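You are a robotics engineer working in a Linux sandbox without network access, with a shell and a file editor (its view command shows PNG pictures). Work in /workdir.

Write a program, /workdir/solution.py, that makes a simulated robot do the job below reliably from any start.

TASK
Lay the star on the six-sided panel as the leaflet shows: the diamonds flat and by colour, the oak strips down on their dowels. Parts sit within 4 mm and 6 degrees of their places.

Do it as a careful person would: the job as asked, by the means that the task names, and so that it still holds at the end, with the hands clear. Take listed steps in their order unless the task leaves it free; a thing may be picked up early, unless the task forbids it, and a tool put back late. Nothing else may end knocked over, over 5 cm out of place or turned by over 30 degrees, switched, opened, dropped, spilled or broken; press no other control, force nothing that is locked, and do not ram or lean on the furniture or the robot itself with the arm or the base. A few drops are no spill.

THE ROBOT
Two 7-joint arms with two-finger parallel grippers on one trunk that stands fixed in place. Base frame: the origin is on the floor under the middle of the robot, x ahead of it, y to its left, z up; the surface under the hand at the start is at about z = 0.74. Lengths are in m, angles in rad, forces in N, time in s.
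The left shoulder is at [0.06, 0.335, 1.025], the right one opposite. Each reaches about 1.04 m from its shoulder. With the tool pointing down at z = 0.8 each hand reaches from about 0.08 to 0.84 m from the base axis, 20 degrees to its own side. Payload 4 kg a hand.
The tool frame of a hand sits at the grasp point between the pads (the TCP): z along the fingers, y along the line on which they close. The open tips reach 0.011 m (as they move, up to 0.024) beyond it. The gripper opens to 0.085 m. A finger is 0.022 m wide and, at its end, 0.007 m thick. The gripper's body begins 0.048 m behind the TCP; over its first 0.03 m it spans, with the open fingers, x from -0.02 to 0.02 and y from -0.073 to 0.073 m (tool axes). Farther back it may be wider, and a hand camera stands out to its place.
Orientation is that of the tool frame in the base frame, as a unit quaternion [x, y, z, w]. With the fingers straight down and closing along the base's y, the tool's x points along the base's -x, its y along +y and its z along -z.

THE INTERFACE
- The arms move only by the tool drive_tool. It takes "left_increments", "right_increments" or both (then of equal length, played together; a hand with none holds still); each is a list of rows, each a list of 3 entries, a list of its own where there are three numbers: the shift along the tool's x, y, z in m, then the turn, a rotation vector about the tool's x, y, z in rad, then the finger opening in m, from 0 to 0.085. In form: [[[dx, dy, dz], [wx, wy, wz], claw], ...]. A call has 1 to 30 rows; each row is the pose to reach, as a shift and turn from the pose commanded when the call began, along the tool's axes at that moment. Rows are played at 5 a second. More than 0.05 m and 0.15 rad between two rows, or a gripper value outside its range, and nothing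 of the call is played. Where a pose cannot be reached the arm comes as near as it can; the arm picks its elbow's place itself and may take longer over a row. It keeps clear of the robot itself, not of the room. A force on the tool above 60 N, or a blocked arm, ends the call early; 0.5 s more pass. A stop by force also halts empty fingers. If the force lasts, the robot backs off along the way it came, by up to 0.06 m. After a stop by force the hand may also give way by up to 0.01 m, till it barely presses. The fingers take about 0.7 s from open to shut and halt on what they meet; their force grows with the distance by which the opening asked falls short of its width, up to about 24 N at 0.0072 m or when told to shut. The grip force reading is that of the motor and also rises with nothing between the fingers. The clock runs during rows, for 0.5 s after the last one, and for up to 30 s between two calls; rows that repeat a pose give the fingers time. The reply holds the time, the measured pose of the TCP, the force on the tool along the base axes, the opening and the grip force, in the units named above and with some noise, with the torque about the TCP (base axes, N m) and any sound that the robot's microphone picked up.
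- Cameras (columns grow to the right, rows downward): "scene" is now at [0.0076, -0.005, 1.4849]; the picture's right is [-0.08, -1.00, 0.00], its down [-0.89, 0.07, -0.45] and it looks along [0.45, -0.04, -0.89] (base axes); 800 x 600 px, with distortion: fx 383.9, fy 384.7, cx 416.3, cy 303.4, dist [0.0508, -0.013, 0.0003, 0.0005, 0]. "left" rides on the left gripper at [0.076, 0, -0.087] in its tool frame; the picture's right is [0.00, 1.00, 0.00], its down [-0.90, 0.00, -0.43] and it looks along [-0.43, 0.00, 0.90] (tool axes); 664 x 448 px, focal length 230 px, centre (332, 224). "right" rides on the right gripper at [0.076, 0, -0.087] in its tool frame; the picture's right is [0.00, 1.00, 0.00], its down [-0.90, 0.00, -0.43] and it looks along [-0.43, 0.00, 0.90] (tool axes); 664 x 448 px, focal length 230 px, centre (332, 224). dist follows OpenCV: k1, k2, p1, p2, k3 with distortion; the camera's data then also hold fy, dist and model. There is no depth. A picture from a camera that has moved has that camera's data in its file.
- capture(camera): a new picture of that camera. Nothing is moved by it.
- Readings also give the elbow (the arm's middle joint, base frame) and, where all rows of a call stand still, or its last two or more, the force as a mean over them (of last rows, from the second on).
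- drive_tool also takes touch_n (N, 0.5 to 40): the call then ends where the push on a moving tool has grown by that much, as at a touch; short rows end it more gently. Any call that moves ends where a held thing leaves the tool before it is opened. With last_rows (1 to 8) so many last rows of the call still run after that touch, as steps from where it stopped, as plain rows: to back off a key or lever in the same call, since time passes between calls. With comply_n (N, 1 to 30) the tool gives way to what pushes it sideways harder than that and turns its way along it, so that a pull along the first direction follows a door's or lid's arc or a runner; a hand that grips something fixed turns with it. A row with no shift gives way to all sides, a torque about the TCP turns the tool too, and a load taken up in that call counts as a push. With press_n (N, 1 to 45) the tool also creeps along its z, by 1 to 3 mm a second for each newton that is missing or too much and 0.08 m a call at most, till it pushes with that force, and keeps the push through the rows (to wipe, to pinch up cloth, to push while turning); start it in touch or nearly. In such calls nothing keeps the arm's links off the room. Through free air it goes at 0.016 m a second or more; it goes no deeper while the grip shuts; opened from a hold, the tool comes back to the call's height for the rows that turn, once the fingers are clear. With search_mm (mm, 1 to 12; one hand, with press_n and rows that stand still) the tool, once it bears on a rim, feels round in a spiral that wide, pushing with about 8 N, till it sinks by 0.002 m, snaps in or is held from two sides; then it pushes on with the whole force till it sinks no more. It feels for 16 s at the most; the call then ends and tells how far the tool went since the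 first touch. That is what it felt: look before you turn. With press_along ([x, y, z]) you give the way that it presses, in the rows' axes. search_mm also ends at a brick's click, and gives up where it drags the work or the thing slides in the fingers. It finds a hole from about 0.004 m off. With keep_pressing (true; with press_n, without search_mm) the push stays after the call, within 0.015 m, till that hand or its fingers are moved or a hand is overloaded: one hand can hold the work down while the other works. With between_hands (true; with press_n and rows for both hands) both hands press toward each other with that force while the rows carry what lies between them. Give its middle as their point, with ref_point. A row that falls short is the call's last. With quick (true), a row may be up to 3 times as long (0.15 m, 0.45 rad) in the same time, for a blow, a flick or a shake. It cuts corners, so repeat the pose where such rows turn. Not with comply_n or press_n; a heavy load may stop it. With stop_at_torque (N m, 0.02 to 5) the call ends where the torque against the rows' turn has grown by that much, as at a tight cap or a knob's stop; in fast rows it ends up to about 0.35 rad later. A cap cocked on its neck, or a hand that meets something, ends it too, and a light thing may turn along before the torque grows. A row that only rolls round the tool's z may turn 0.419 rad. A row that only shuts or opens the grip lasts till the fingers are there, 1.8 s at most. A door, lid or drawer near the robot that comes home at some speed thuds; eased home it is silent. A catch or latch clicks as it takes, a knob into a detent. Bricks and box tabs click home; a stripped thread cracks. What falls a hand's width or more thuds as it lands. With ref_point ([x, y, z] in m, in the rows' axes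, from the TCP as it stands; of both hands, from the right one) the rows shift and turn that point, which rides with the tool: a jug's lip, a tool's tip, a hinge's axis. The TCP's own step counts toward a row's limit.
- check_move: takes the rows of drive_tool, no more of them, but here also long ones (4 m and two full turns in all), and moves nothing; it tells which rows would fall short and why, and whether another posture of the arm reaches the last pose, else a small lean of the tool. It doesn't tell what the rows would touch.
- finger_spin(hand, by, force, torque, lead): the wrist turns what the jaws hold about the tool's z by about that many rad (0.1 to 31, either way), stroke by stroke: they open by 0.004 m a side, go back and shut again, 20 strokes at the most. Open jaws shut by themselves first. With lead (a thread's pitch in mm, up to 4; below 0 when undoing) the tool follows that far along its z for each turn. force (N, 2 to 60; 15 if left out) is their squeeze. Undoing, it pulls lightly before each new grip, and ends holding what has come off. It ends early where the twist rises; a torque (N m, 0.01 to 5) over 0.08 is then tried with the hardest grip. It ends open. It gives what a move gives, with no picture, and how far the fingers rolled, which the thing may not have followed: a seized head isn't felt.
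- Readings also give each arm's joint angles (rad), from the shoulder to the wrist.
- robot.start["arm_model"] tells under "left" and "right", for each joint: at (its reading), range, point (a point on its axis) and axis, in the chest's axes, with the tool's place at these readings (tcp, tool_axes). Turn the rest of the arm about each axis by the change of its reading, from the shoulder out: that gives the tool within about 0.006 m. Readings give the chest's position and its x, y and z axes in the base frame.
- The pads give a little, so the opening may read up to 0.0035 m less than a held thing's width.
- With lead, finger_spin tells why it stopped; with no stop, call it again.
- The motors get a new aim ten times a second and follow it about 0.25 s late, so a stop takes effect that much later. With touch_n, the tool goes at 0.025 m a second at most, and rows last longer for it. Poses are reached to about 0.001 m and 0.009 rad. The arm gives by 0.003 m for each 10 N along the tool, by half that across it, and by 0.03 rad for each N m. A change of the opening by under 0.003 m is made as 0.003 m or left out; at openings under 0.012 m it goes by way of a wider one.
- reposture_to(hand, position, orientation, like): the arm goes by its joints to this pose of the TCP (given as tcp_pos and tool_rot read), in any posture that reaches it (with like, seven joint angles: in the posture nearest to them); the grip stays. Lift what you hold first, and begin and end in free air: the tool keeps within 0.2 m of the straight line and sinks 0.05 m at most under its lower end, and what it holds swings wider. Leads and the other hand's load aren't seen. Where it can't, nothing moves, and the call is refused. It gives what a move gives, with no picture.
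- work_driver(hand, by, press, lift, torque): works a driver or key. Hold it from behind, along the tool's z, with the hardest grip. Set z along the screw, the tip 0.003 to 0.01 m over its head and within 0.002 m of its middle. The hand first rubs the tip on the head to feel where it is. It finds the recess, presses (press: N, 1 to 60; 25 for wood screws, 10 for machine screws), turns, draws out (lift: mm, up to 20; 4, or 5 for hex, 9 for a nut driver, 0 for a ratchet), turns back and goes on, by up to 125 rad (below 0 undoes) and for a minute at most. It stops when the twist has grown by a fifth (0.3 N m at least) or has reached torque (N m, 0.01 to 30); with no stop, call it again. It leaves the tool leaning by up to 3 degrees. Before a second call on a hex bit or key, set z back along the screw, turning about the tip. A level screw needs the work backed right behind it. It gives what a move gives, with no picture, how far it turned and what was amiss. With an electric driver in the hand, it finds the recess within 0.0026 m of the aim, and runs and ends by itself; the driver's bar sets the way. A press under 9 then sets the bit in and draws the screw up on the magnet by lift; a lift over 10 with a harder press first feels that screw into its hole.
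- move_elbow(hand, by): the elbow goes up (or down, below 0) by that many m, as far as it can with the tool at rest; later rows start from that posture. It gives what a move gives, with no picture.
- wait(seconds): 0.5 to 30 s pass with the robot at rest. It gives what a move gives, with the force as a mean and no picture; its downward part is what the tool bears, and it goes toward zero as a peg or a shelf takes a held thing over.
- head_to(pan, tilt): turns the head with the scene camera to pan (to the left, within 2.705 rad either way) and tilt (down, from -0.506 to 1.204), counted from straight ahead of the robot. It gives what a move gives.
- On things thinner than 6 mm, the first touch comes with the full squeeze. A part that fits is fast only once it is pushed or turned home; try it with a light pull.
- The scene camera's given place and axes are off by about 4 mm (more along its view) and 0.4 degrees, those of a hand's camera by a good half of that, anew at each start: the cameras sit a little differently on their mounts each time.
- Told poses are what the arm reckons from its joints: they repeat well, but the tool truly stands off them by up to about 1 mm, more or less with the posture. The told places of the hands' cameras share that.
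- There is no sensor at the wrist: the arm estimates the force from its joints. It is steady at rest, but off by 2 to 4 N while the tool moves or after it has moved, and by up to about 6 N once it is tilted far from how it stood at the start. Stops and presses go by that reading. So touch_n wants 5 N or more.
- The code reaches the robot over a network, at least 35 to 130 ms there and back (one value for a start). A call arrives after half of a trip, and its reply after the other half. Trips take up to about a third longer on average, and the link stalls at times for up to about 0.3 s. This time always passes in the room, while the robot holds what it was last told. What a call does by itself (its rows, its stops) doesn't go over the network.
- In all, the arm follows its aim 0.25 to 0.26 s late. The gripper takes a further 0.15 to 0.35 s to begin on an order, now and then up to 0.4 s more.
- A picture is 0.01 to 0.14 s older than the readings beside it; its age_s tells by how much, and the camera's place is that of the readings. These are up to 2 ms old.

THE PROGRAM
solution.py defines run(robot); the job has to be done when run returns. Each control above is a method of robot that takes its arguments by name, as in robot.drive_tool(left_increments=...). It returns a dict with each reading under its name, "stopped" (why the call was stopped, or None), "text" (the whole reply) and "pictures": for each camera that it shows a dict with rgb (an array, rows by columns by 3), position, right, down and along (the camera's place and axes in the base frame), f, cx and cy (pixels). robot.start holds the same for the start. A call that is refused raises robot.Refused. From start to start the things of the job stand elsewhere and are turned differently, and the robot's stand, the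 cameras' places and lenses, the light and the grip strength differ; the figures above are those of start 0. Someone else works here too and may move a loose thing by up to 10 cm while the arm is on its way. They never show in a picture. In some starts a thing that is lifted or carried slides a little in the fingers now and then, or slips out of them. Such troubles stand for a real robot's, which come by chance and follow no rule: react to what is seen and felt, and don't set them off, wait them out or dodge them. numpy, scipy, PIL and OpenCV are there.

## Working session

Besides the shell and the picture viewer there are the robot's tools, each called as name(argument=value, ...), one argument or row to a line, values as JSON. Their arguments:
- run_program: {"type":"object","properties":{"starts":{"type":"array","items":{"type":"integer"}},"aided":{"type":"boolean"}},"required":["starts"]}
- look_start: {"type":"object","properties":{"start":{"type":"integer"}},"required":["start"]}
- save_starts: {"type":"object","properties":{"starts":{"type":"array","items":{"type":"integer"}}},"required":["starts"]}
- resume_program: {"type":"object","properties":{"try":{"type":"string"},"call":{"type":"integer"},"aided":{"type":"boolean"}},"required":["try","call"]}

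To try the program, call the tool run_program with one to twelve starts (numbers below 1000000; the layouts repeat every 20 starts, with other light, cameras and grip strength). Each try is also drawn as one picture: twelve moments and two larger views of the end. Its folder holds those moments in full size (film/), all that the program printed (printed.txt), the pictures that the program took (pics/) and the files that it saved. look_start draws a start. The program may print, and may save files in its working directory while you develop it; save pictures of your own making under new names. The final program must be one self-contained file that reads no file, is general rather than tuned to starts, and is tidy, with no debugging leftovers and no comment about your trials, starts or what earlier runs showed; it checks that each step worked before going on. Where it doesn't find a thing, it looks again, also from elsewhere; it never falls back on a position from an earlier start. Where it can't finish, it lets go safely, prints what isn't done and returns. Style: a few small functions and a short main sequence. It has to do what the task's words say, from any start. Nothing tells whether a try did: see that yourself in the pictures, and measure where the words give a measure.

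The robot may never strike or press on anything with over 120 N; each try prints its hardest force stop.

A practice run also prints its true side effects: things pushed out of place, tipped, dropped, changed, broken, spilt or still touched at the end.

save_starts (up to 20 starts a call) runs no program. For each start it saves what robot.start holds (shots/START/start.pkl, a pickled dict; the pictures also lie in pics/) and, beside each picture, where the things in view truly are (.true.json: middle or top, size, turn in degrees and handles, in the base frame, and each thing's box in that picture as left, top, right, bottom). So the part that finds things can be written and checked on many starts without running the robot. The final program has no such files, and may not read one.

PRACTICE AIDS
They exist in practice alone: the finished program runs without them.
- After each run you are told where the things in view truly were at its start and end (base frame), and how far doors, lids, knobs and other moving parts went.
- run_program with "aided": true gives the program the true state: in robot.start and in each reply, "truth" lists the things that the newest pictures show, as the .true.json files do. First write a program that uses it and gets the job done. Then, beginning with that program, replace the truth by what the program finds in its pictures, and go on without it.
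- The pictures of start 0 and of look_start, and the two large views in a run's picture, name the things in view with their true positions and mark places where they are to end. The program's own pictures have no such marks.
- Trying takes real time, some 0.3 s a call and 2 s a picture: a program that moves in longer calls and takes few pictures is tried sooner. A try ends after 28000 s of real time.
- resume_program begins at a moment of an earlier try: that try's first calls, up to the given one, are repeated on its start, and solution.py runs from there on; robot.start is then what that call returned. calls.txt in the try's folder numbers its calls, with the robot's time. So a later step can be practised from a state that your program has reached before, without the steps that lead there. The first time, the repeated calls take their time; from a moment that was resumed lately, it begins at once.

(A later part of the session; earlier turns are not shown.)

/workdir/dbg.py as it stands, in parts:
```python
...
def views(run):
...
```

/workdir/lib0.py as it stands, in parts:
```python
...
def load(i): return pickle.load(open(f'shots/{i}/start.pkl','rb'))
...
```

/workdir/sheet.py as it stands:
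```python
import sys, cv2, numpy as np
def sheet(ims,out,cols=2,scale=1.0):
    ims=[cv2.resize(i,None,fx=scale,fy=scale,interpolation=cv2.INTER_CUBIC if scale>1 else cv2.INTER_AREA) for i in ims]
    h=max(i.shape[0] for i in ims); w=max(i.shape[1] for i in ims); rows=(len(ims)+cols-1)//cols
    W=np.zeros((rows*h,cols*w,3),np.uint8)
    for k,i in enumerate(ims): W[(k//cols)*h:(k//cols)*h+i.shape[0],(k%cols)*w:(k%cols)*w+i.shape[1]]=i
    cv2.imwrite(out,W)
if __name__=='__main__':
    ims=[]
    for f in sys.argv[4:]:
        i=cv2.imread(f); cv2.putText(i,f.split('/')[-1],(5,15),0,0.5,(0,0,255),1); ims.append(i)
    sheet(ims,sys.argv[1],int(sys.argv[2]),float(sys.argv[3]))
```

```bash
cd /workdir; cat src/f_handling.py src/g_main.py src/dev.py exp4.py build.sh
```

```text
# ---------------------------------------------------------------- picking up

GRIP_DEPTH = 0.007      # fingers take a part by its upper half, so that they can stay above its neighbours
PLAY = 0.011            # how much wider than the part they open
LEVEL = 5               # a part that is tilted more is first laid flat on the board
HOVER = 0.034           # a carried part's height over the panel


def fingertips(width):
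    return np.concatenate([finger.points for finger in fingers(width)[:4]])


def choose_grasp(bench, hand, part):
    """The tool pose across the part that best suits the fingers, the camera and the arm, and the fingers' room."""
    place, tips, options = bench.next_place(), fingertips(part.width + PLAY), []
    dice = np.random.default_rng(bench.setbacks)    # after repeated setbacks, other ways get their chance
    angles, shifts = ((0, 180), (0, 0.015, -0.015)) if part.kind == "oak" else ((30, -30, 150, -150), (0, 0.008, -0.008))
    depth = GRIP_DEPTH - 0.001 * bool(part.roll)
    for angle, shift in product(angles, shifts):
        hold = frame(rz=angle) @ frame(shift, 0, THICK / 2 - depth + tip_reach(part.width)) @ DOWN
        square = levelled(part.upright, 30) @ hold
        lean = norm(hand.lean(square))
        grasp = hand.reachable(square) @ frame(z=0.004 * ramp(lean, 4, 16))    # a slanting grip goes deeper
        room = bench.clearance(apply(grasp, tips), part)
        camera_ahead = apply(grasp, CAMERA_PLACE)[0] - bench.home[0, 3]
        cost = 1e3 * max(0.003 - room, 0) + 50 * abs(shift) + 40 * max(camera_ahead - 0.17, 0)
        cost += 0.2 * lean + hand.strain(grasp)
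        if part.kind == place.kind and not part.roll:
            cost += min(hand.strain(bench.panel @ twin @ hold) for twin in place.twins)
        options.append((cost + dice.uniform(0, 1.5) * (bench.setbacks > 1), grasp, room))
    print('  grasp', np.array(min(o[0] for o in options)), hand.heading(min(options, key=lambda o: o[0])[1]).round(), min(options, key=lambda o: o[0])[2].round(4), mm(inv(part.upright) @ min(options, key=lambda o: o[0])[1] @ DOWN))  #DBG
    return min(options, key=lambda option: option[0])[1:]


def inspect(bench, hand, part):
    """Finds the part afresh and measures it from two sides, ending with the open fingers over it."""
    heading = hand.heading(choose_grasp(bench, hand, part)[0])
    aside = 0.085 * (1 if np.sin(np.radians(heading)) > 0 else -1)
    hand.opening = part.width + PLAY
    bench.loose.remove(part)
    views = look_from(bench, hand, [frame(*part.pose[:3, 3], rz=heading) @ frame(0.03, aside, 0.105) @ DOWN])
    fresh = note_parts(bench, views[0], part.pose[:2, 3], 0.17, [part.kind] if bench.on_panel(part) else [])
    near = [other for other in fresh if other.kind == part.kind and apart(other.pose, part.pose) < 0.06]
    if not near:
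        raise Trouble("the part is not where it was")
    found = min(near, key=lambda other: apart(other.pose, part.pose))
    views += look_from(bench, hand, [choose_grasp(bench, hand, found)[0] @ frame(z=-0.048)])
    pose = measure(views, found, bench.built())
    if pose is None:
        raise Trouble("the part could not be made out")
    found.pose = pose
    if tilt_of(found.upright) < 3:
        found.pose = levelled(found.upright) @ frame(rx=-found.roll)
    elif tilt_of(found.upright) > LEVEL:
        found.pose = found.upright    # which face is up is judged once it has been laid flat
    return found


def pick(bench, hand, part, grasp):
    travel(bench, hand, grasp @ frame(z=-0.035))
    hand.move(grasp, step=0.004, touch_n=8)
    if (inv(hand.pose) @ part.pose)[2, 3] > tip_reach(part.width) + 0.0035:
        raise Trouble("the fingers met something")
    hand.grip(0.0)
    excess = hand.read("width") - part.width
    print('  gripped', hand.read('width'), mm(inv(grasp) @ hand.pose))  #DBG
    if not -0.004 < excess < 0.007:
        hand.grip(part.width + PLAY)
        raise Trouble("the fingers missed the part")
    bench.loose.remove(part)
    seat = inv(hand.pose) @ part.pose
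    face = max(part.shape.normals @ seat[:3, :3].T, key=lambda normal: normal[1])
    seat[:3, :3], seat[1, 3] = Rotation.align_vectors([0, 1, 0], face)[0].as_matrix() @ seat[:3, :3], 0
    hand.held = Part(part.kind, seat)
    if excess > 0.001:
        raise Trouble("the part is held askew")


def check_hold(hand, views):
    """Measures how the part now sits between the pads; it counts as turned only where that fits clearly better."""
    held, trials = hand.held, []
    middle, eye = frame(*held.pose[:3, 3]), inv(views[0].pose) @ views[0].tool
    for x, z, pitch in (0, 0, 0), (0.006, 0, 0), (-0.006, 0, 0), (0, 0.004, 0), (0, 0, 1), (0, 0, 10), (0, 0, -10):
        def seat(change, start=middle @ frame(x, 0, z, ry=pitch)):
            return start @ frame(*change) @ inv(middle) @ held.pose

        sights = [(view, held.shape, lambda change: eye @ seat(change), ()) for view in views]
        change, fits = fit_edges(sights, [0.004, 0.0005, 0.0015, 0.2, 5 if pitch else 0.2, 0.4], (7, 4, 2.5, 2))
        trials.append((merit(fits) - 0.08 * len(fits) * bool(pitch), seat(change)))
    pose = max(trials, key=lambda trial: trial[0])[1]
    print('  hold', mm(inv(middle) @ pose @ inv(held.pose) @ middle), 'z', round(held.pose[2, 3] * 1e3, 1), np.array([t[0] for t in trials]), hand.read('width'), end='')  #DBG
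    if not hand.holds() or not has_edges(views[-1:], Part(held.kind, hand.pose @ pose)):
        raise Trouble("the part does not sit in the fingers as it should")
    print()  #DBG
    held.pose = pose
    for view in views:
        view.hiders.append((held.shape, view.tool @ pose, 0.001))


# ---------------------------------------------------------------- putting down

def release(hand):
    """Lets go, and returns the part as it was left."""
    part = Part(hand.held.kind, hand.pose @ hand.held.pose)
    hand.grip(min(hand.read("width") + 0.007, 0.085))
    hand.held = None
    return part


def aim(bench, hand, place):
    """Looks past the held part from both sides, and returns the tool pose that seats it in its place."""
    def seating():
        tool = min((bench.panel @ twin @ inv(hand.held.pose) for twin in place.twins), key=hand.strain)
        lowest = apply(inv(bench.panel) @ tool, fingertips(place.width))[:, 2].min()
        if tilt_of(tool @ DOWN) > 12 or lowest < 0.004:
            raise Trouble("the part needs a better grip")
        if norm(hand.lean(frame(z=0.02) @ tool)) > 0:
            raise Trouble("the place is out of this hand's reach")
        return tool

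    views = look_from(bench, hand, [frame(z=HOVER) @ seating() @ frame(y=aside) for aside in (-0.025, 0.025)])
    check_hold(hand, views)
    track_panel(bench, views)
    return seating()


def lower(bench, hand, place, seated):
    """Brings the part down a little short of its place, slides it home and feels for the way in; True once it is in."""
    outward = 0.003 * place.pose[:3, 1] if place.kind == "oak" else [-0.004, 0, 0]
    short = frame(*bench.panel[:3, :3] @ outward)
    tips = apply(seated, fingertips(place.width))
    entry = frame(z=max(DOWEL_HEIGHT, bench.panel[2, 3] + THICK - tips[:, 2].min()) + 0.003) @ seated
    allowed = 0.012 if bench.clearance(tips) < 0.001 else 0.003    # the fingers may come to rest on the neighbours
    hand.move(frame(z=0.024) @ short @ seated, step=0.005, dwell=2)
    if not hand.move(short @ entry, entry, step=0.002, touch_n=8):
        print('  blocked', mm(inv(seated) @ hand.pose))  #DBG
        return False
    around = [apply(frame(rz=angle), [0.0016, 0, 0]) for angle in (90, 270, 30, 210, 150, 330) if place.kind == "oak"]
    for shift in [(0, 0, 0), *around]:
        hand.move(entry @ frame(*shift), step=0.004, dwell=3)
        hand.move(frame(z=-0.002) @ seated @ frame(*shift), step=0.0015, touch_n=8)
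        print('  down', np.array(shift[:2]) * 1e3, mm(inv(seated) @ hand.pose), 'entry', round((entry - seated)[2, 3] * 1e3, 1), allowed)  #DBG
        if hand.pose[2, 3] - seated[2, 3] < allowed:
            return hand.holds()
    return False


def press_down(bench, hand, place):
    """Presses on the part at this place with the shut fingers, and notes whether it is right down."""
    over = frame(*apply(bench.panel @ place.pose, [0, 0, THICK / 2 + tip_reach(0)]), rz=hand.heading(hand.pose)) @ DOWN
    hand.move(over @ frame(z=-0.02), step=0.01)
    hand.grip(0.0)
    hand.move(over @ frame(z=0.003), step=0.003, touch_n=6)
    hand.move(hand.pose, dwell=4, press_n=12)
    print('  pressed', round((hand.pose[2, 3] - over[2, 3]) * 1e3, 2))  #DBG
    bench.pressed = [other for other in bench.pressed if other is not place]
    if abs(hand.pose[2, 3] - over[2, 3]) > 0.003:
        raise Trouble("the part is not down")
    bench.pressed.append(place)


def lay(bench, hand, place):
    if not any(lower(bench, hand, place, aim(bench, hand, place)) for _ in range(2)):
        raise Trouble("the part would not go down")
    hand.move(hand.pose @ frame(z=-0.001))
    release(hand)
    press_down(bench, hand, place)


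def drag(bench, hand, part, goal):
    """Slides a part towards a level pose with the fingertips pressed on its top."""
    start = levelled(part.upright)
    over = min((start @ frame(z=THICK / 2 + tip_reach(0.02), rz=turn) @ DOWN for turn in (90, -90)), key=hand.strain)
    way = (goal - start)[:2, 3]
    way *= 1 + 0.0015 / (norm(way) + 0.0005)    # the fingers give a little before the part follows
    hand.opening = 0.02 * (part.kind != "oak")
    travel(bench, hand, over @ frame(z=-0.025))
    if hand.move(over @ frame(z=0.01), step=0.002, touch_n=6):
        raise Trouble("the part was not felt")
    print('  drag', way * 1e3, yaw_of(inv(start) @ goal))  #DBG
    hand.move(frame(*way) @ hand.pose @ frame(rz=-yaw_of(inv(start) @ goal)), step=0.002, press_n=6)
    part.pose = frame(*way) @ part.pose


def put_down(bench, hand):
    """Lowers whatever the hand holds until it rests, and lets go."""
    lowest = bench.home[2, 3] - 0.025 - (hand.pose @ hand.held.pose)[2, 3]
    hand.move(frame(z=lowest) @ hand.pose, step=0.003, touch_n=6)
    bench.loose.append(release(hand))


def set_aside(bench, hand):
    """Lays the held part on a roomy spot of the board. A strip that lay on its side or its back is set down
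    tipped past its balance, so that it falls a quarter turn towards its holes."""
    roll = Part(hand.held.kind, DOWN @ hand.held.pose).roll
    seat = hand.held.pose @ frame(rx=roll)
    tipped = frame(rz=yaw_of(DOWN @ seat), z=-0.004) @ frame(rx=np.clip(roll, -51.5, 51.5))
    tools = [bench.above(x, hand.sign * y, 0, hand.sign * heading) @ DOWN @ tipped @ inv(seat)
             for x in np.arange(-0.09, 0.1, 0.02) for y in np.arange(0.2, 0.37, 0.02) for heading in (10, 90, 180)]
    bulk = np.r_[apply(seat, hand.held.shape.points * [1, 2, 1]), fingertips(hand.held.width), PALM.points]

    def cost(tool):
        spot = Part(hand.held.kind, tool @ seat)
        return (hand.strain(tool) + 10 * abs(tool[0, 2]) + 3 * norm(tool[:2, 3] - [0.48, 0]) + 0.3 * bench.visits_to(spot)
                - 150 * min(bench.clearance(apply(tool, bulk)), 0.02))

    print('  aside', roll, mm(min(tools, key=cost) @ DOWN), bench.clearance(apply(min(tools, key=cost), bulk)))  #DBG
    travel(bench, hand, frame(z=0.03) @ min(tools, key=cost))
    put_down(bench, hand)


# ---------------------------------------------------------------- the job

def effort(bench, hand, part):
    """How ill it suits this hand to fetch the part and to lay it in the next place."""
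    place = bench.panel @ bench.next_place().pose
    fetch, put = (frame(*pose[:2, 3], bench.home[2, 3] + 0.06) @ DOWN for pose in (part.pose, place))
    across = [max(hand.sign * (bench.home - pose)[1, 3], 0) for pose in (fetch, put)]
    return (norm(fetch[:3, 3] - hand.shoulder) + 0.1 * norm(hand.lean(fetch)) + 2 * hand.lean(put).any()
            + 3 * across[0] + across[1] + 0.05 * (hand is not bench.hand) + 0.25 * bench.visits_to(part))


def next_job(bench):
    """A hand and the topmost stray on the panel, else the handiest part for the next place; looks around for one."""
    for area in (0, 0.25), (0, 0.06), (-0.08, 0.42), (0.06, 0.42), None:
        parts = bench.strays()[:1] or [part for part in bench.loose if part.kind == bench.next_place().kind]
        if parts:
            return min(product(bench.hands, parts), key=lambda job: effort(bench, *job))
        for hand in bench.hands if area else ():
            survey(bench, take_turn(bench, hand), *area)
    raise Trouble(f"no loose {bench.next_place().kind} part is in sight")


def nudge_home(bench, hand, part):
    """Slides a part that lies flat and close to a place of its own into it; False if there is no such place."""
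    pose = inv(bench.panel) @ part.pose
    for place in [*bench.pressed, bench.next_place()]:
        sideways, upwards = misfit(place, pose)
        if place.kind == part.kind and sideways < (0.006 if part.kind == "oak" else 0.016) and upwards < 0.0065:
            drag(bench, hand, part, bench.panel @ min(place.twins, key=lambda twin: norm(twin - pose)))
            press_down(bench, hand, place)
            return True
    return False


def handle(bench, hand, part):
    """Does with one loose part what it needs next: a nudge, more room, or picking up and, if it is ready, its place."""
    bench.visits.append(part.pose)
    part, place = inspect(bench, take_turn(bench, hand), part), bench.next_place()
    if nudge_home(bench, hand, part):
        return
    if part.roll and not bench.on_panel(part) and bench.visits_to(part) < 5:
        bench.visits += [part.pose] * 5    # turning it over takes room, so any other strip comes first
        return
    grasp, room = choose_grasp(bench, hand, part)
    if room < -0.001:
        shifts = [frame(rz=angle) @ frame(-0.015, rz=-angle) for angle in range(0, 360, 30)]
        rim = apply(part.upright, part.shape.rim)
        drag(bench, hand, part, max(shifts, key=lambda s: bench.clearance(apply(s, rim), part)) @ levelled(part.upright))
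        return
    pick(bench, hand, part, grasp)
    if part.kind == place.kind and tilt_of(part.pose) <= LEVEL and not bench.strays():
        lay(bench, hand, place)


def free_hand(bench, hand):
    """Sets aside a part that is still held; one that has slipped out is noted where it fell."""
    if hand.held:
        hand.grip(0.0)
        if hand.holds():
            set_aside(bench, hand)
        else:
            bench.loose.append(Part(hand.held.kind, frame(*hand.pose[:2, 3], bench.home[2, 3] - 0.004)))
            hand.held = None


def advance(bench):
    """Checks what has been done so far and takes the next step; True once all is in place."""
    free_hand(bench, bench.hand)
    for hand in bench.hands:
        if hand.cramped:
            unwind(bench, hand)
    for hand in bench.hands:
        if not hand.ready:
            find_panel(bench)
            calibrate(bench, take_turn(bench, hand))
            survey(bench, hand)
    review(bench, bench.hand)
    if bench.next_place() is None:
        return True
    log_round(bench)  #DBG
    handle(bench, *next_job(bench))
    return False


def finish(bench):
    """Lets go, takes the hands away and tells what is left undone."""
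    for hand in bench.hands:
        with suppress(Trouble, bench.robot.Refused):
            if hand.held:
                put_down(bench, hand)
            park(bench, hand)
    undone = Counter(place.kind for place in LEAFLET if place not in bench.laid)
    print(f"Not laid: {dict(undone)}" if undone else "The star is laid.")


def run(robot):
    bench = Bench(robot)
    while bench.setbacks < 20:
        bench.setbacks += 1
        try:
            if advance(bench):
                break
        except (Trouble, robot.Refused) as trouble:
            print(f"Looking again: {trouble}")
    finish(bench)


import pickle, time
np.set_printoptions(precision=2, suppress=True, linewidth=190)
KEPT, BENCH = [], []
import builtins, sys
def print(*a, **k):
    if __name__ == 'lib': return builtins.print(*a, **k)
    with open('log.txt', 'a') as f: builtins.print(*a, **k, file=f)
    if a and str(a[0]).startswith(('The star', 'Not laid')): builtins.print(*a)
def mm(T): return numbers(T) * [1e3, 1e3, 1e3, 1, 1, 1]
def keep(picture, hand):
    KEPT.append(({k: v for k, v in picture.items() if k != 'rgb'}, hand.mount, hand.grey, hand.pose, float(hand.read('width')), hand.side))
    print('  view', len(KEPT) - 1, hand.side, hand.reply['time_s'])
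    pickle.dump(KEPT, open('views.pkl', 'wb'))
def log_short(hand, goal, options):
    why = hand.reply['stopped'] or 'FELL SHORT'
    if 'as much as was asked' not in why and not (why == 'FELL SHORT' and ('press_n' in options or sys._getframe(2).f_code.co_name == 'withdraw')):
        print('   SHORT', hand.side, hand.reply['time_s'], mm(hand.pose @ DOWN), mm(inv(hand.pose) @ goal), hand.read('wrist_force'), hand.read('joint angles'), hand.read('width'), why[:100])
def log_round(bench):
    place = bench.next_place()
    print('ROUND place', LEAFLET.index(place), place.kind, 'laid', len(bench.laid), 'loose', len(bench.loose), 'missing', bench.missing(), 't', bench.hand.reply['time_s'], 'cpu', round(time.process_time()), bench.hand.read('joint angles'))
    BENCH.append(dict(view=len(KEPT), home=bench.home, panel=bench.panel, laid=[LEAFLET.index(p) for p in bench.laid], tried=[LEAFLET.index(p) for p in bench.pressed],
                      loose=[(p.kind, p.pose) for p in bench.loose], side=bench.hand.side, cams=[(h.mount, h.grey) for h in bench.hands]))
    pickle.dump(BENCH, open('bench.pkl', 'wb'))

# practice only: drop carried parts on purpose
_move, _dice, _plan = Hand.move, None, {}
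def move(self, *goals, step=0.04, dwell=1, **options):
    global _dice
    _dice = _dice or np.random.default_rng(int(abs(self.robot.start['left_tcp_pos'][0]) * 1e5))
    caller = sys._getframe(1).f_code.co_name
    if self.held and self.opening == 0 and caller == 'travel' and self.holds():
        poses = self.path(goals, step)
        near = [i for i, p in enumerate(poses) if apart(p, _plan['bench'].panel) < 0.15 and p[2, 3] > 0.81]
        if near and _dice.random() < (0.3 if len(poses) > 4 else 0.08):
            i = _dice.choice(near) if _dice.random() < 0.8 else _dice.integers(len(poses))
            _move(self, *poses[max(i - 2, 0):i + 1][:1], step=step, dwell=0) if i < 3 else _move(self, *poses[:i - 1][2::3], poses[i - 2], step=step, dwell=0)
            self.opening = min(float(self.read('width')) + 0.01, 0.085)
            _move(self, *poses[max(i - 1, 0):i + 2], step=step, dwell=1)
            print('DROPPED', self.held.kind, mm(self.pose @ DOWN), mm(inv(_plan['bench'].panel) @ poses[i] @ self.held.pose)[:3])
            self.opening = 0.0
            _move(self, self.pose, dwell=3)
            self.reply['stopped'] = 'dropped on purpose'
            return False
    return _move(self, *goals, step=step, dwell=dwell, **options)
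Hand.move = move
_init = Bench.__init__
def init(self, robot): _init(self, robot); _plan['bench'] = self
Bench.__init__ = init
cd /workdir
cat src/[a-g]_*.py src/dev.py > lib.py
if [ "$1" = final ]; then cat src/[a-g]_*.py | grep -v '#DBG$' > solution.py; else cp lib.py solution.py; fi
python3 -c "import solution"
```

```bash
cd /workdir; ls runs/023*; ls runs/023*/* | head -60; cat dbg.py; cat summ.py
```

```text
runs/023_start31:
bench.pkl
calls.txt
film
film.png
log.txt
pics
printed.txt
solution.py
views.pkl

runs/023_start33:
bench.pkl
calls.txt
film
film.png
log.txt
pics
printed.txt
solution.py
views.pkl

runs/023_start35:
bench.pkl
calls.txt
film
film.png
log.txt
pics
printed.txt
solution.py
views.pkl

runs/023_start38:
bench.pkl
calls.txt
film
film.png
log.txt
pics
printed.txt
solution.py
views.pkl

runs/023_start39:
bench.pkl
calls.txt
film
film.png
log.txt
pics
printed.txt
solution.py
views.pkl

runs/023_start41:
bench.pkl
calls.txt
film
film.png
log.txt
pics
printed.txt
solution.py
views.pkl

runs/023_start46:
bench.pkl
calls.txt
film
film.png
log.txt
pics
printed.txt
solution.py
views.pkl

runs/023_start49:
bench.pkl
calls.txt
film
film.png
log.txt
pics
printed.txt
solution.py
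views.pkl
runs/023_start31/bench.pkl
runs/023_start31/calls.txt
runs/023_start31/film.png
runs/023_start31/log.txt
runs/023_start31/printed.txt
runs/023_start31/solution.py
runs/023_start31/views.pkl
runs/023_start33/bench.pkl
runs/023_start33/calls.txt
runs/023_start33/film.png
runs/023_start33/log.txt
runs/023_start33/printed.txt
runs/023_start33/solution.py
runs/023_start33/views.pkl
runs/023_start35/bench.pkl
runs/023_start35/calls.txt
runs/023_start35/film.png
runs/023_start35/log.txt
runs/023_start35/printed.txt
runs/023_start35/solution.py
runs/023_start35/views.pkl
runs/023_start38/bench.pkl
runs/023_start38/calls.txt
runs/023_start38/film.png
runs/023_start38/log.txt
runs/023_start38/printed.txt
runs/023_start38/solution.py
runs/023_start38/views.pkl
runs/023_start39/bench.pkl
runs/023_start39/calls.txt
runs/023_start39/film.png
runs/023_start39/log.txt
runs/023_start39/printed.txt
runs/023_start39/solution.py
runs/023_start39/views.pkl
runs/023_start41/bench.pkl
runs/023_start41/calls.txt
runs/023_start41/film.png
runs/023_start41/log.txt
runs/023_start41/printed.txt
runs/023_start41/solution.py
runs/023_start41/views.pkl
runs/023_start46/bench.pkl
runs/023_start46/calls.txt
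runs/023_start46/film.png
runs/023_start46/log.txt
runs/023_start46/printed.txt
runs/023_start46/solution.py
runs/023_start46/views.pkl
runs/023_start49/bench.pkl
runs/023_start49/calls.txt
runs/023_start49/film.png
runs/023_start49/log.txt
runs/023_start49/printed.txt
runs/023_start49/solution.py
runs/023_start49/views.pkl

runs/023_start31/film:
00_0s.png
01_62s.png
import cv2, glob, pickle, numpy as np
from sheet import sheet
import lib as L
def views(run):
    kept=pickle.load(open(f'runs/{run}/views.pkl','rb'))
    files=[f for f in sorted(glob.glob(f'runs/{run}/pics/*.png'),key=lambda f:int(f.split('/')[-1].split('_')[0])) if '/000_' not in f and 'scene' not in f]
    files=files[len(files)-len(kept):] if len(files)>=len(kept) else files
    out=[]
    for f,(meta,mount,grey,tool,width,side) in zip(files,kept):
        rgb=cv2.imread(f)[...,::-1].copy()
        v=L.View(dict(meta,rgb=rgb),mount,grey,tool,width); v.rgb=rgb; v.tool=tool; v.width=width; v.side=side; v.mount=mount
        out.append(v)
    return out
def draw(view, items=(), k=2, region=None):
    x0,y0,x1,y1=region or (0,0,664,448)
    im=cv2.resize(view.rgb[y0:y1,x0:x1,::-1],None,fx=k,fy=k,interpolation=cv2.INTER_CUBIC)
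    for shape,pose,*rest in items:
        eye=(np.linalg.inv(pose)@view.pose)[:3,3]; vis=((shape.normals@eye-shape.offsets)[shape.faces]>0).any(1)
        P=L.apply(pose,shape.points[vis]); P=P[view.sees(P)]
        for p in view.project(P): cv2.circle(im,tuple(((p-[x0,y0]+.5)*k).astype(int)),1,(255,0,255),-1)
    return im
def crop(view, shape, pose, size=300, pad=14, dots=True):
    uv=view.project(L.apply(pose,shape.corners)); lo=np.maximum(uv.min(0)-pad,0).astype(int); hi=np.minimum(uv.max(0)+pad,view.rgb.shape[1::-1]).astype(int)
    if (hi-lo).min()<3: return np.zeros((10,10,3),np.uint8)
    return draw(view,[(shape,pose)] if dots else [],size/max(hi-lo),(*lo,*hi))
import sys,glob,re
for d in sorted(glob.glob(f'runs/{sys.argv[1]}_*'),key=lambda d:int(d.split('start')[1])):
    t=open(d+'/log.txt').read().splitlines()
    r=[l for l in t if l.startswith('ROUND')]
    last=r[-1] if r else ''
    cur=''; out=[]
    for i,l in enumerate(t):
        if l.startswith('ROUND'): cur=l.split()[2]
        if 'Looking again' in l:
            m=l.split('Looking again: ')[1]; m='SLIP' if 'left the tool' in m else 'drop' if 'on purpose' in m else m.replace('the ','')[:26]
            out.append(f'{i+1}/{cur}:{m}')
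        elif l.startswith('  drag') or l.startswith('  aside') and l.split()[1]!='0' or 'FELL' in l or 'Error' in l: out.append(f"{i+1}/{cur}:{'FELL' if 'FELL' in l else l.split()[0]}")
    print('==',d[5:],'rounds',len(r),last[last.find(' t '):last.find('[',last.find(' t '))],'|',t[-1][:100]); print('   ','; '.join(out)[:int(sys.argv[2]) if len(sys.argv)>2 else 700])
```

```bash
cd /workdir; for s in 31 33 39 41; do ls runs/023_start$s/film | tail -3; done; python3 summ.py 023 1500
```

```text
09_1392s.png
10_1718s.png
11_2101s.png
09_1145s.png
10_1342s.png
11_1623s.png
09_1077s.png
10_1337s.png
11_1521s.png
09_1192s.png
10_1400s.png
11_1641s.png
== 023_start31 rounds 58  t 2086.5 cpu 494  | Not laid: {'cream': 3, 'blue': 1, 'orange': 1, 'teal': 1, 'oak': 3}
    55/0:FELL; 141/4:drop; 163/4:drag; 183/4:drag; 204/4:drag; 223/4:part could not be made out; 259/4:part is not where it was; 278/4:drag; 298/4:drop; 318/4:drag; 337/4:drag; 356/4:part could not be made out; 379/4:drop; 397/4:part could not be made out; 417/4:drag; 440/4:drop; 455/4:part is not where it was; 523/6:fingers missed part; 596/7:FELL; 619/8:drop; 642/1:drag; 668/8:drop; 693/8:drop; 715/8:FELL; 717/8:fingers missed part; 718/8:FELL; 743/8:drop; 759/8:part is not where it was; 783/8:part could not be made out; 799/8:part is not where it was; 826/8:drop; 892/9:part is not where it was; 916/9:part could not be made out; 940/9:part could not be made out; 956/9:FELL; 957/9:hand did not arrive; 983/9:drop; 1018/9:part would not go down; 1021/9:drop; 1056/9:part would not go down; 1082/9:drop; 1133/9:drag; 1191/9:part would not go down; 1226/6:part would not go down; 1229/6:drop; 1254/9:drop; 1290/6:part would not go down; 1314/6:drag; 1332/9:part is not where it was; 1358/9:drop; 1379/9:part is not where it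 was
== 023_start33 rounds 42  t 1573.6 cpu 405  | Not laid: {'teal': 1, 'cream': 2, 'oak': 3}
    53/0:drop; 90/1:drop; 176/4:drop; 200/4:FELL; 295/8:part could not be made out; 310/8:part is not where it was; 362/9:drop; 472/11:SLIP; 530/11:FELL; 586/12:drop; 610/12:part is not where it was; 634/12:part could not be made out; 653/12:part is not where it was; 677/12:part could not be made out; 696/12:part is not where it was; 720/12:part is not where it was; 744/12:part is not where it was; 768/12:part could not be made out; 787/12:part is not where it was; 807/12:part is not where it was; 831/12:part is not where it was; 855/12:part could not be made out; 874/12:part is not where it was; 898/12:part is not where it was; 922/12:part is not where it was; 942/12:part is not where it was; 966/12:part is not where it was; 993/12:fingers missed part
== 023_start35 rounds 38  t 1580.6 cpu 214  | The star is laid.
    57/0:FELL; 141/4:drop; 162/4:drop; 205/5:fingers missed part; 226/5:drop; 239/5:part is not where it was; 268/5:part would not go down; 271/5:drop; 298/5:drop; 319/5:drop; 349/5:part would not go down; 368/5:drag; 416/7:drop; 523/10:drop; 579/11:drop; 607/11:drop; 659/11:drop; 743/12:drop; 898/15:drop; 1003/17:drop
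== 023_start38 rounds 33  t 1349.4 cpu 179  | The star is laid.
    51/0:fingers missed part; 72/0:FELL; 152/3:SLIP; 219/5:drop; 237/5:drag; 259/6:drop; 395/9:part is not where it was; 425/9:FELL; 543/13:drop; 572/13:drop; 598/13:drag; 621/14:part is not where it was; 690/15:drop; 795/17:SLIP; 819/17:part is not where it was; 844/17:part is not where it was
== 023_start39 rounds 43  t 1477.3 cpu 363  | Not laid: {'teal': 1, 'cream': 2, 'oak': 3}
    49/0:part could not be made out; 86/1:drop; 126/2:drop; 146/2:drop; 222/1:part is not where it was; 241/4:SLIP; 260/4:drop; 304/5:drop; 377/7:drop; 400/7:drop; 567/12:part is held askew; 570/12:drop; 593/12:part could not be made out; 616/12:part could not be made out; 635/12:part is not where it was; 655/12:part is not where it was; 679/12:part is not where it was; 699/12:part is not where it was; 723/12:part is not where it was; 743/12:part is not where it was; 767/12:part is not where it was; 787/12:part is not where it was; 811/12:part is not where it was; 831/12:part is not where it was; 855/12:part is not where it was; 875/12:part is not where it was; 899/12:part is not where it was; 919/12:part is not where it was; 943/12:part is not where it was; 963/12:part is not where it was; 987/12:part is not where it was
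== 023_start41 rounds 51  t 1622.8 cpu 429  | Not laid: {'teal': 1, 'cream': 2, 'oak': 3}
    57/0:FELL; 74/1:drop; 97/1:FELL; 116/2:drop; 152/2:drop; 194/3:drop; 212/3:drop; 228/3:part could not be made out; 243/3:part could not be made out; 258/3:part could not be made out; 276/3:drop; 292/3:part could not be made out; 305/3:part could not be made out; 320/3:part could not be made out; 335/3:part could not be made out; 358/3:FELL; 485/8:FELL; 505/9:part could not be made out; 526/9:FELL; 528/9:fingers missed part; 529/9:FELL; 552/9:part is held askew; 583/9:FELL; 608/10:drop; 694/12:drop; 714/12:part is not where it was; 738/12:part is not where it was; 762/12:part is not where it was; 782/12:part is not where it was; 806/12:part could not be made out; 829/12:part could not be made out; 852/12:part could not be made out; 875/12:part could not be made out; 898/12:part could not be made out; 921/12:part could not be made out; 941/12:part is not where it was; 964/12:part could not be made out; 987/12:part could not be made out; 1010/12:part could not be made out; 1029/12:part is not where it was; 1053/12:part is not where it was; 1077/12:part is not where it was; 1101/12:part could not be made out; 1124/12:part could not be made out; 1147/12:part could not be made out
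== 023_start46 rounds 30  t 1235.8 cpu 163  | The star is laid.
    52/0:drop; 181/5:drop; 227/6:drop; 304/8:drop; 325/8:drag; 351/9:drop; 374/9:drag; 398/7:drag; 424/9:drop; 446/9:drag; 472/10:drop; 611/13:part is not where it was; 743/16:drop
== 023_start49 rounds 37  t 1518.8 cpu 228  | The star is laid.
    58/0:FELL; 75/1:drop; 93/1:drop; 137/2:FELL; 160/3:FELL; 184/4:FELL; 209/5:FELL; 230/6:drop; 303/7:FELL; 354/9:drop; 438/11:drop; 528/13:drop; 556/13:drop; 585/13:drop; 613/13:drag; 643/13:drop; 699/13:drop; 821/14:drop; 852/14:drop
```

View /workdir/runs/023_start33/film.png

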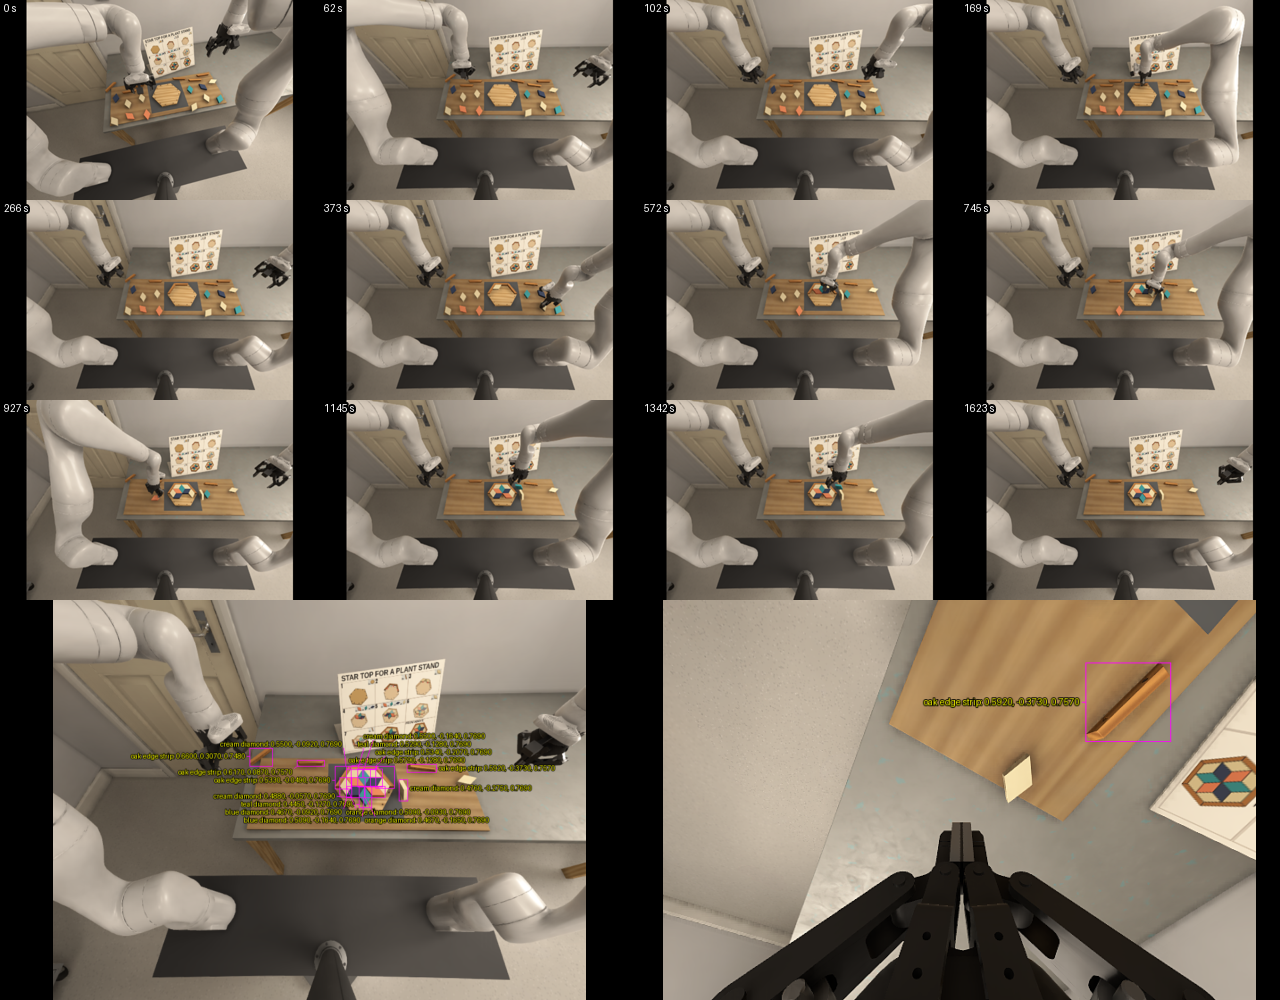

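```bash
cd /workdir; sed -n 570,700p runs/023_start33/log.txt | cut -c1-200
```

```text
  placed 9 cream [ 1.24 -0.31 -0.11  0.67  1.03  0.2 ] [1.52 0.84]   edges cream [(68, 0.87), (68, 0.85)] colour 120 1.0
  placed 10 blue [-0.47  1.44 -2.47 -0.26  0.96  0.28] [1.71 3.16]   edges blue [(78, 0.72), (60, 0.75)] colour 120 1.0
  placed 11 orange [ 0.75  1.43 -0.37  0.34 -1.67  0.74] [2.22 1.56]   edges orange [(64, 0.88), (76, 0.84)] colour 120 1.0
ROUND place 12 teal laid 12 loose 7 missing ['oak'] t 999.0 cpu 170 [ 0.1   0.47 -0.43  1.86  0.25  0.87  0.91]
  grasp 0.30261844340702265 -90.0 0.0343 [  0.     0.    24.01  -0.    -0.   -30.  ]
  view 123 right 1006.8
   spot teal 0.77 [ 554.7  -328.17  754.5   -60.  ]
   spot oak 0.56 [ 584.7  -370.17  754.5    80.  ]
  grasp 0.5982229993130801 -30.0 0.0071 [ 0.   -0.   24.01  0.   -0.   30.  ]
  view 124 right 1011.0
  measure teal [ 555.02 -328.85  756.01   -0.6    -2.75  -60.74] roll 0 fit 0.92
   edges teal [(91, 0.95), (91, 0.95)] colour 120 1.0
  grasp 0.5944465979231834 -31.0 0.0063 [ 0.    0.   24.01  0.   -0.   30.  ]
  gripped 0.0413 [ 0.43  0.49 -0.19 -0.14 -0.08  0.1 ]
   SHORT right 1020.1 [ 513.1  -250.8   827.4    -0.13    0.13  -83.03] [ 0.68 -0.5  -0.1  -0.16 -0.01 -0.2 ] [1.2 2.6 0.6] [-0.08  0.67 -0.39  1.75  0.33  0.79  1.23] 0.0 stopped in row 9 (right hand
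DROPPED teal [ 494.6  -216.4   827.6    -0.     -0.13 -104.95] [  13.23 -100.12   42.42]
Looking again: dropped on purpose
  view 125 right 1028.2
  view 126 right 1030.1
  panel [ 486.84 -128.18  760.82    0.03   -0.08    0.17] 651 0.68
  placed 0 oak [-1.71  0.08  0.26  1.64 -0.21 -0.19] [1.79 0.7 ]   edges oak [(62, 0.83), (66, 0.87)] colour 124 0.99
  placed 1 oak [ 0.12 -0.18  1.31  1.38 -0.66  0.45] [0.82 2.17]   edges oak [(70, 0.67), (81, 0.81)] colour 124 0.99
  placed 2 oak [0.14 0.02 0.1  1.84 0.27 0.53] [0.8  0.63]   edges oak [(68, 0.84), (71, 0.79)] colour 123 0.9
  placed 3 cream [ 0.02 -0.59 -0.04  1.07 -0.25  0.1 ] [0.81 0.48]   edges cream [(60, 0.9), (68, 0.92)] colour 120 1.0
  placed 4 cream [ 0.46  0.41  0.34  0.01 -0.12  0.08] [0.67 0.43]   edges cream [(70, 0.91), (68, 0.95)] colour 120 1.0
  placed 5 teal [ 0.46 -0.16 -0.37 -0.25 -0.11 -0.32] [0.64 0.48]   edges teal [(60, 0.9), (67, 0.89)] colour 120 1.0
  placed 6 orange [ 0.27 -1.43  0.24 -1.21 -0.22 -0.56] [2.02 0.74]   edges orange [(70, 0.75), (97, 0.73)] colour 120 1.0
  placed 7 blue [-0.58  0.71  0.53 -0.79 -0.55 -0.21] [1.17 0.92]   edges blue [(76, 0.89), (69, 0.8)] colour 120 1.0
  placed 8 cream [-0.16  0.47 -0.03 -0.34  0.7   0.67] [1.   0.53]   edges cream [(68, 0.9), (60, 0.97)] colour 120 1.0
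  placed 9 cream [1.43 0.26 0.24 0.54 0.72 0.55] [1.77 0.76]   edges cream [(69, 0.86), (65, 0.89)] colour 120 1.0
  placed 10 blue [ 0.16  0.55 -0.31  0.03  0.96 -0.46] [0.92 0.99]   edges blue [(71, 0.8), (60, 0.79)] colour 120 1.0
  placed 11 orange [ 0.11  1.45  0.14  1.05 -1.04  0.96] [2.28 0.9 ]   edges orange [(64, 0.88), (85, 0.85)] colour 120 1.0
ROUND place 12 teal laid 12 loose 7 missing ['teal'] t 1030.1 cpu 177 [ 0.22  0.45 -0.33  1.87  0.19  0.86  0.66]
  view 127 left 1042.2
  view 128 left 1046.9
   spot teal 0.34 [ 546.84 -248.18  775.82  -65.  ]
  view 129 right 1055.9
  view 130 right 1060.3
  grasp 0.882712254777108 -150.0 0.0081 [  0.    -0.    24.01   0.    -0.   150.  ]
  view 131 right 1068.9
Looking again: the part is not where it was
  view 132 right 1073.4
  view 133 right 1075.3
  panel [ 487.07 -128.61  760.77   -0.01   -0.01    0.28] 600 0.64
  placed 0 oak [-0.31  0.77 -1.32  0.85  0.31  0.32] [1.27 1.69]   edges oak [(55, 0.78), (67, 0.75)] colour 124 0.98
  placed 1 oak [-0.17  0.68 -1.27  1.36  0.17  0.87] [1.76 1.59]   edges oak [(63, 0.73), (57, 0.69)] colour 124 0.96
  placed 2 oak [ 0.51  0.52 -0.93  2.63  0.03  0.35] [1.31 1.32]   edges oak [(75, 0.78), (64, 0.91)] colour 124 0.84
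  placed 3 cream [-0.02 -0.89 -1.23  0.36  0.08 -0.16] [1.05 1.38]   edges cream [(74, 0.87), (74, 0.88)] colour 120 1.0
  placed 4 cream [ 0.3   0.08 -0.49 -0.42 -0.03 -0.09] [0.36 0.66]   edges cream [(60, 0.96), (71, 0.9)] colour 120 1.0
  placed 5 teal [ 0.44 -0.17 -1.06 -0.6  -0.54 -0.45] [0.76 1.45]   edges teal [(60, 0.96), (72, 0.9)] colour 120 1.0
  placed 6 orange [-0.58 -0.66 -1.23 -0.29 -0.15 -0.4 ] [1.13 1.35]   edges orange [(71, 0.86), (60, 0.95)] colour 120 1.0
  placed 7 blue [-0.52  0.52  0.43 -1.66 -1.05 -0.05] [1.03 1.18]   edges blue [(60, 0.81), (64, 0.88)] colour 120 1.0
  placed 8 cream [ 0.04  0.02 -1.07 -0.42  0.14  0.64] [0.53 1.25]   edges cream [(70, 0.87), (60, 0.84)] colour 120 1.0
  placed 9 cream [ 0.8  -0.44 -0.89 -0.7   0.52  0.67] [1.25 1.26]   edges cream [(65, 0.89), (68, 0.88)] colour 120 1.0
  placed 10 blue [ 0.5   0.25 -0.51 -1.    0.26 -0.71] [1.05 0.92]   edges blue [(71, 0.75), (69, 0.8)] colour 120 1.0
  placed 11 orange [ 0.52  1.16 -0.87  0.68 -1.38  0.81] [1.95 1.86]   edges orange [(62, 0.83), (76, 0.83)] colour 120 1.0
   spot teal 0.31 [ 553.07 -276.61  754.5   -70.  ]
ROUND place 12 teal laid 12 loose 8 missing [] t 1075.3 cpu 195 [ 0.55  0.47 -0.02  1.78  0.01  0.89 -0.05]
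  grasp 0.677065363720571 -40.0 0.0204 [ 0.    0.   24.01  0.   -0.   30.  ]
  view 134 right 1085.1
   spot teal 0.4 [ 557.07 -260.61  754.5    75.  ]
  grasp 1.1660167608697631 -135.0 0.0044 [ -6.93   4.    24.01   0.    -0.   150.  ]
  view 135 right 1090.1
  measure teal [ 561.39 -262.77  750.75  -65.59  -58.92   47.44] roll 0 fit 0.36
Looking again: the part could not be made out
  view 136 right 1097.5
  view 137 right 1099.4
  panel [ 486.55 -128.41  760.6    -0.02   -0.08    0.24] 611 0.67
  placed 0 oak [ 0.23  0.2   0.16  1.59 -0.85 -0.45] [0.97 1.22]   edges oak [(61, 0.78), (66, 0.82)] colour 124 0.99
  placed 1 oak [-0.22  0.53 -0.82  1.99  0.02  0.62] [1.45 1.11]   edges oak [(68, 0.77), (72, 0.71)] colour 124 0.95
  placed 2 oak [ 0.23  0.68 -0.87  2.36 -0.18  0.18] [1.2  1.36]   edges oak [(81, 0.77), (65, 0.9)] colour 124 0.88
  placed 3 cream [-0.23 -0.9  -0.88  0.78 -0.02 -0.11] [1.11 1.2 ]   edges cream [(60, 0.94), (72, 0.9)] colour 120 1.0
  placed 4 cream [ 0.29 -0.03 -0.36 -0.26  0.11 -0.11] [0.35 0.46]   edges cream [(60, 0.98), (72, 0.9)] colour 120 1.0
  placed 5 teal [ 0.58 -0.25 -0.86 -0.44 -0.37 -0.35] [0.84 1.12]   edges teal [(60, 0.96), (65, 0.91)] colour 120 1.0
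  placed 6 orange [-0.74 -0.89 -0.75  0.03 -0.   -0.22] [1.29 0.76]   edges orange [(62, 0.81), (76, 0.87)] colour 120 1.0
  placed 7 blue [-0.06  0.66  0.22 -1.42 -0.88 -0.41] [1.16 0.85]   edges blue [(72, 0.88), (65, 0.85)] colour 120 1.0
  placed 8 cream [-0.23  0.2  -0.71 -0.69  0.44  0.63] [0.76 1.03]   edges cream [(65, 0.88), (60, 0.9)] colour 120 1.0
  placed 9 cream [ 1.24 -0.24 -0.48 -0.17  0.87  0.37] [1.53 1.1 ]   edges cream [(63, 0.92), (64, 0.91)] colour 120 1.0
  placed 10 blue [ 0.26  0.31 -0.49 -0.43  0.53 -0.63] [0.9  0.86]   edges blue [(67, 0.79), (60, 0.85)] colour 120 1.0
  placed 11 orange [-0.06  1.47 -0.18  0.98 -0.99  0.79] [2.16 0.9 ]   edges orange [(67, 0.83), (76, 0.8)] colour 120 1.0
ROUND place 12 teal laid 12 loose 8 missing [] t 1099.4 cpu 205 [ 0.49  0.45 -0.05  1.83  0.03  0.87  0.22]
  grasp 1.1879898916004745 -135.0 0.0044 [ -6.93   4.    24.01   0.    -0.   150.  ]
  view 138 right 1106.8
Looking again: the part is not where it was
  view 139 right 1111.2
  view 140 right 1113.1
  panel [ 486.85 -128.57  760.62   -0.03   -0.08    0.29] 604 0.65
  placed 0 oak [ 0.3   0.23  0.13  1.64 -0.96 -0.52] [1.1 1.3]   edges oak [(59, 0.76), (65, 0.82)] colour 124 0.99
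  placed 1 oak [-0.15  0.53 -0.95  2.13  0.09  0.61] [1.46 1.31]   edges oak [(66, 0.76), (71, 0.68)] colour 124 0.95
  placed 2 oak [ 0.26  0.7  -0.89  2.39 -0.09  0.17] [1.21 1.31]   edges oak [(81, 0.79), (64, 0.9)] colour 124 0.89
  placed 3 cream [-0.21 -0.87 -0.83  0.8  -0.05 -0.13] [1.1  1.17]   edges cream [(76, 0.82), (72, 0.89)] colour 120 1.0
  placed 4 cream [ 0.25 -0.   -0.34 -0.26  0.14 -0.19] [0.35 0.45]   edges cream [(60, 0.97), (71, 0.9)] colour 120 1.0
  placed 5 teal [ 0.61 -0.3  -1.01 -0.59 -0.34 -0.43] [0.95 1.25]   edges teal [(60, 0.96), (65, 0.92)] colour 120 1.0
  placed 6 orange [-0.71 -0.9  -0.81 -0.02 -0.15 -0.25] [1.3  0.92]   edges orange [(61, 0.85), (76, 0.82)] colour 120 1.0
  placed 7 blue [-0.13  0.61  0.31 -1.59 -0.89 -0.54] [1.23 0.96]   edges blue [(74, 0.87), (65, 0.83)] colour 120 1.0
  placed 8 cream [-0.19  0.21 -0.84 -0.47  0.19  0.65] [0.75 1.03]   edges cream [(65, 0.89), (60, 0.87)] colour 120 1.0
  placed 9 cream [ 1.18 -0.36 -0.64 -0.22  0.95  0.21] [1.43 1.32]   edges cream [(64, 0.91), (64, 0.91)] colour 120 1.0
  placed 10 blue [ 0.29  0.3  -0.48 -0.39  0.5  -0.7 ] [0.93 0.84]   edges blue [(67, 0.81), (60, 0.85)] colour 120 1.0
  placed 11 orange [-0.03  1.4  -0.27  1.09 -1.07  0.7 ] [2.05 1.04]   edges orange [(67, 0.79), (76, 0.78)] colour 120 1.0
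   spot teal 0.4 [ 554.85 -276.57  754.5   -70.  ]
ROUND place 12 teal laid 12 loose 8 missing [] t 1113.1 cpu 212 [ 0.5   0.45 -0.04  1.82  0.02  0.87  0.23]
  grasp 0.8051570018032526 -105.0 0.0056 [  0.     0.    24.01  -0.    -0.   -30.  ]
  view 141 right 1121.1
   spot teal 0.28 [ 554.85 -264.57  754.5    55.  ]
  grasp 1.0943677225247077 -155.0 0.0108 [ -6.93   4.    24.01   0.    -0.   150.  ]
  view 142 right 1124.7
  measure teal [ 553.15 -258.76  760.11    9.18   12.9    51.46] roll 0 fit 0.28
Looking again: the part could not be made out
  view 143 right 1132.0
  view 144 right 1133.9
  panel [ 487.08 -128.63  760.68    0.02   -0.      0.23] 604 0.67
  placed 0 oak [-0.45  0.68 -1.33  0.3   0.15  0.26] [1.11 1.5 ]   edges oak [(72, 0.73), (66, 0.76)] colour 124 0.99
  placed 1 oak [-0.36  0.77 -1.09  1.78 -0.11  0.65] [1.72 1.45]   edges oak [(64, 0.76), (57, 0.71)] colour 124 0.96
  placed 2 oak [ 0.28  0.34 -0.63  2.51  0.23  0.5 ] [1.2  1.18]   edges oak [(62, 0.8), (64, 0.9)] colour 124 0.82
  placed 3 cream [ 0.19 -0.83 -0.94  0.68 -0.17 -0.1 ] [1.01 1.22]   edges cream [(74, 0.87), (75, 0.85)] colour 120 1.0
  placed 4 cream [ 0.44  0.21 -0.26  0.02 -0.   -0.04] [0.5  0.27]   edges cream [(60, 0.97), (71, 0.9)] colour 120 1.0
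  placed 5 teal [ 0.46 -0.05 -0.71 -0.32 -0.69 -0.3 ] [0.69 1.21]   edges teal [(72, 0.86), (72, 0.89)] colour 120 1.0
  placed 6 orange [-0.55 -0.64 -1.14 -0.29 -0.12 -0.27] [1.02 1.26]   edges orange [(72, 0.82), (60, 0.93)] colour 120 1.0
  placed 7 blue [-0.26  0.65  0.49 -1.34 -1.03  0.03] [0.96 1.23]   edges blue [(60, 0.88), (62, 0.86)] colour 120 1.0
  placed 8 cream [-0.    0.1  -0.68 -0.21  0.09  0.71] [0.64 0.76]   edges cream [(69, 0.86), (60, 0.88)] colour 120 1.0
  placed 9 cream [ 1.04 -0.24 -0.6  -0.39  0.68  0.51] [1.35 1.09]   edges cream [(65, 0.87), (66, 0.88)] colour 120 1.0
  placed 10 blue [ 0.21  0.45 -0.61 -0.63  0.02 -0.94] [1.22 0.87]   edges blue [(71, 0.76), (72, 0.81)] colour 120 1.0
  placed 11 orange [ 0.08  1.14 -0.23  0.38 -1.08  0.91] [1.85 1.  ]   edges orange [(68, 0.77), (77, 0.84)] colour 120 1.0
ROUND place 12 teal laid 12 loose 8 missing [] t 1133.9 cpu 223 [ 0.62  0.48  0.07  1.77 -0.04  0.89 -0.08]
  grasp 1.5211027257991598 -155.0 0.0106 [ -6.93   4.    24.01   0.    -0.   150.  ]
  view 145 right 1141.8
Looking again: the part is not where it was
  view 146 right 1146.4
  view 147 right 1148.3
  panel [ 486.95 -128.62  760.69   -0.02   -0.01    0.24] 600 0.67
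  placed 0 oak [-1.51  0.    0.35  1.64 -0.33 -0.07] [1.59 0.91]   edges oak [(55, 0.82), (57, 0.85)] colour 124 0.99
```

```bash
cd /workdir; cat > t11.py <<'E'
import sys,glob,cv2
from sheet import sheet
def files(run):
    import pickle
    kept=pickle.load(open(f'runs/{run}/views.pkl','rb'))
    fs=[f for f in sorted(glob.glob(f'runs/{run}/pics/*.png'),key=lambda f:int(f.split('/')[-1].split('_')[0])) if '/000_' not in f and 'scene' not in f]
    return fs[len(fs)-len(kept):]
if __name__=='__main__':
    ims=[]
    for a in sys.argv[1:]:
        run,ids=a.split(':'); fs=files(run)
        for i in ids.split(','):
            im=cv2.imread(fs[int(i)]); cv2.putText(im,f'{run} {i}',(5,440),0,0.6,(0,255,0),2); ims.append(im)
    sheet(ims,'pics/s.png',2)
E
for s in 31 33 39 41; do grep -c view runs/023_start$s/log.txt; tail -30 runs/023_start$s/log.txt | grep view; done; cat sheet.py
```

```text
271
  view 267 right 2066.3
  view 268 right 2084.5
  view 269 right 2086.5
  view 270 right 2096.0
218
  view 214 right 1582.1
  view 215 right 1585.0
  view 216 right 1597.8
  view 217 right 1599.5
220
  view 212 right 1470.4
  view 213 right 1475.5
  view 214 right 1477.3
  view 215 left 1489.9
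  view 216 left 1495.0
  view 217 right 1504.4
  view 218 right 1509.4
  view 219 right 1516.6
247
  view 241 right 1611.2
  view 242 right 1614.0
  view 243 right 1620.9
  view 244 right 1622.8
  view 245 right 1630.5
  view 246 right 1633.3
import sys, cv2, numpy as np
def sheet(ims,out,cols=2,scale=1.0):
    ims=[cv2.resize(i,None,fx=scale,fy=scale,interpolation=cv2.INTER_CUBIC if scale>1 else cv2.INTER_AREA) for i in ims]
    h=max(i.shape[0] for i in ims); w=max(i.shape[1] for i in ims); rows=(len(ims)+cols-1)//cols
    W=np.zeros((rows*h,cols*w,3),np.uint8)
    for k,i in enumerate(ims): W[(k//cols)*h:(k//cols)*h+i.shape[0],(k%cols)*w:(k%cols)*w+i.shape[1]]=i
    cv2.imwrite(out,W)
if __name__=='__main__':
    ims=[]
    for f in sys.argv[4:]:
        i=cv2.imread(f); cv2.putText(i,f.split('/')[-1],(5,15),0,0.5,(0,0,255),1); ims.append(i)
    sheet(ims,sys.argv[1],int(sys.argv[2]),float(sys.argv[3]))
```

```bash
cd /workdir; python3 t11.py 023_start33:134,135 023_start39:211,212 023_start41:245,246
```

```text
(no output)
```

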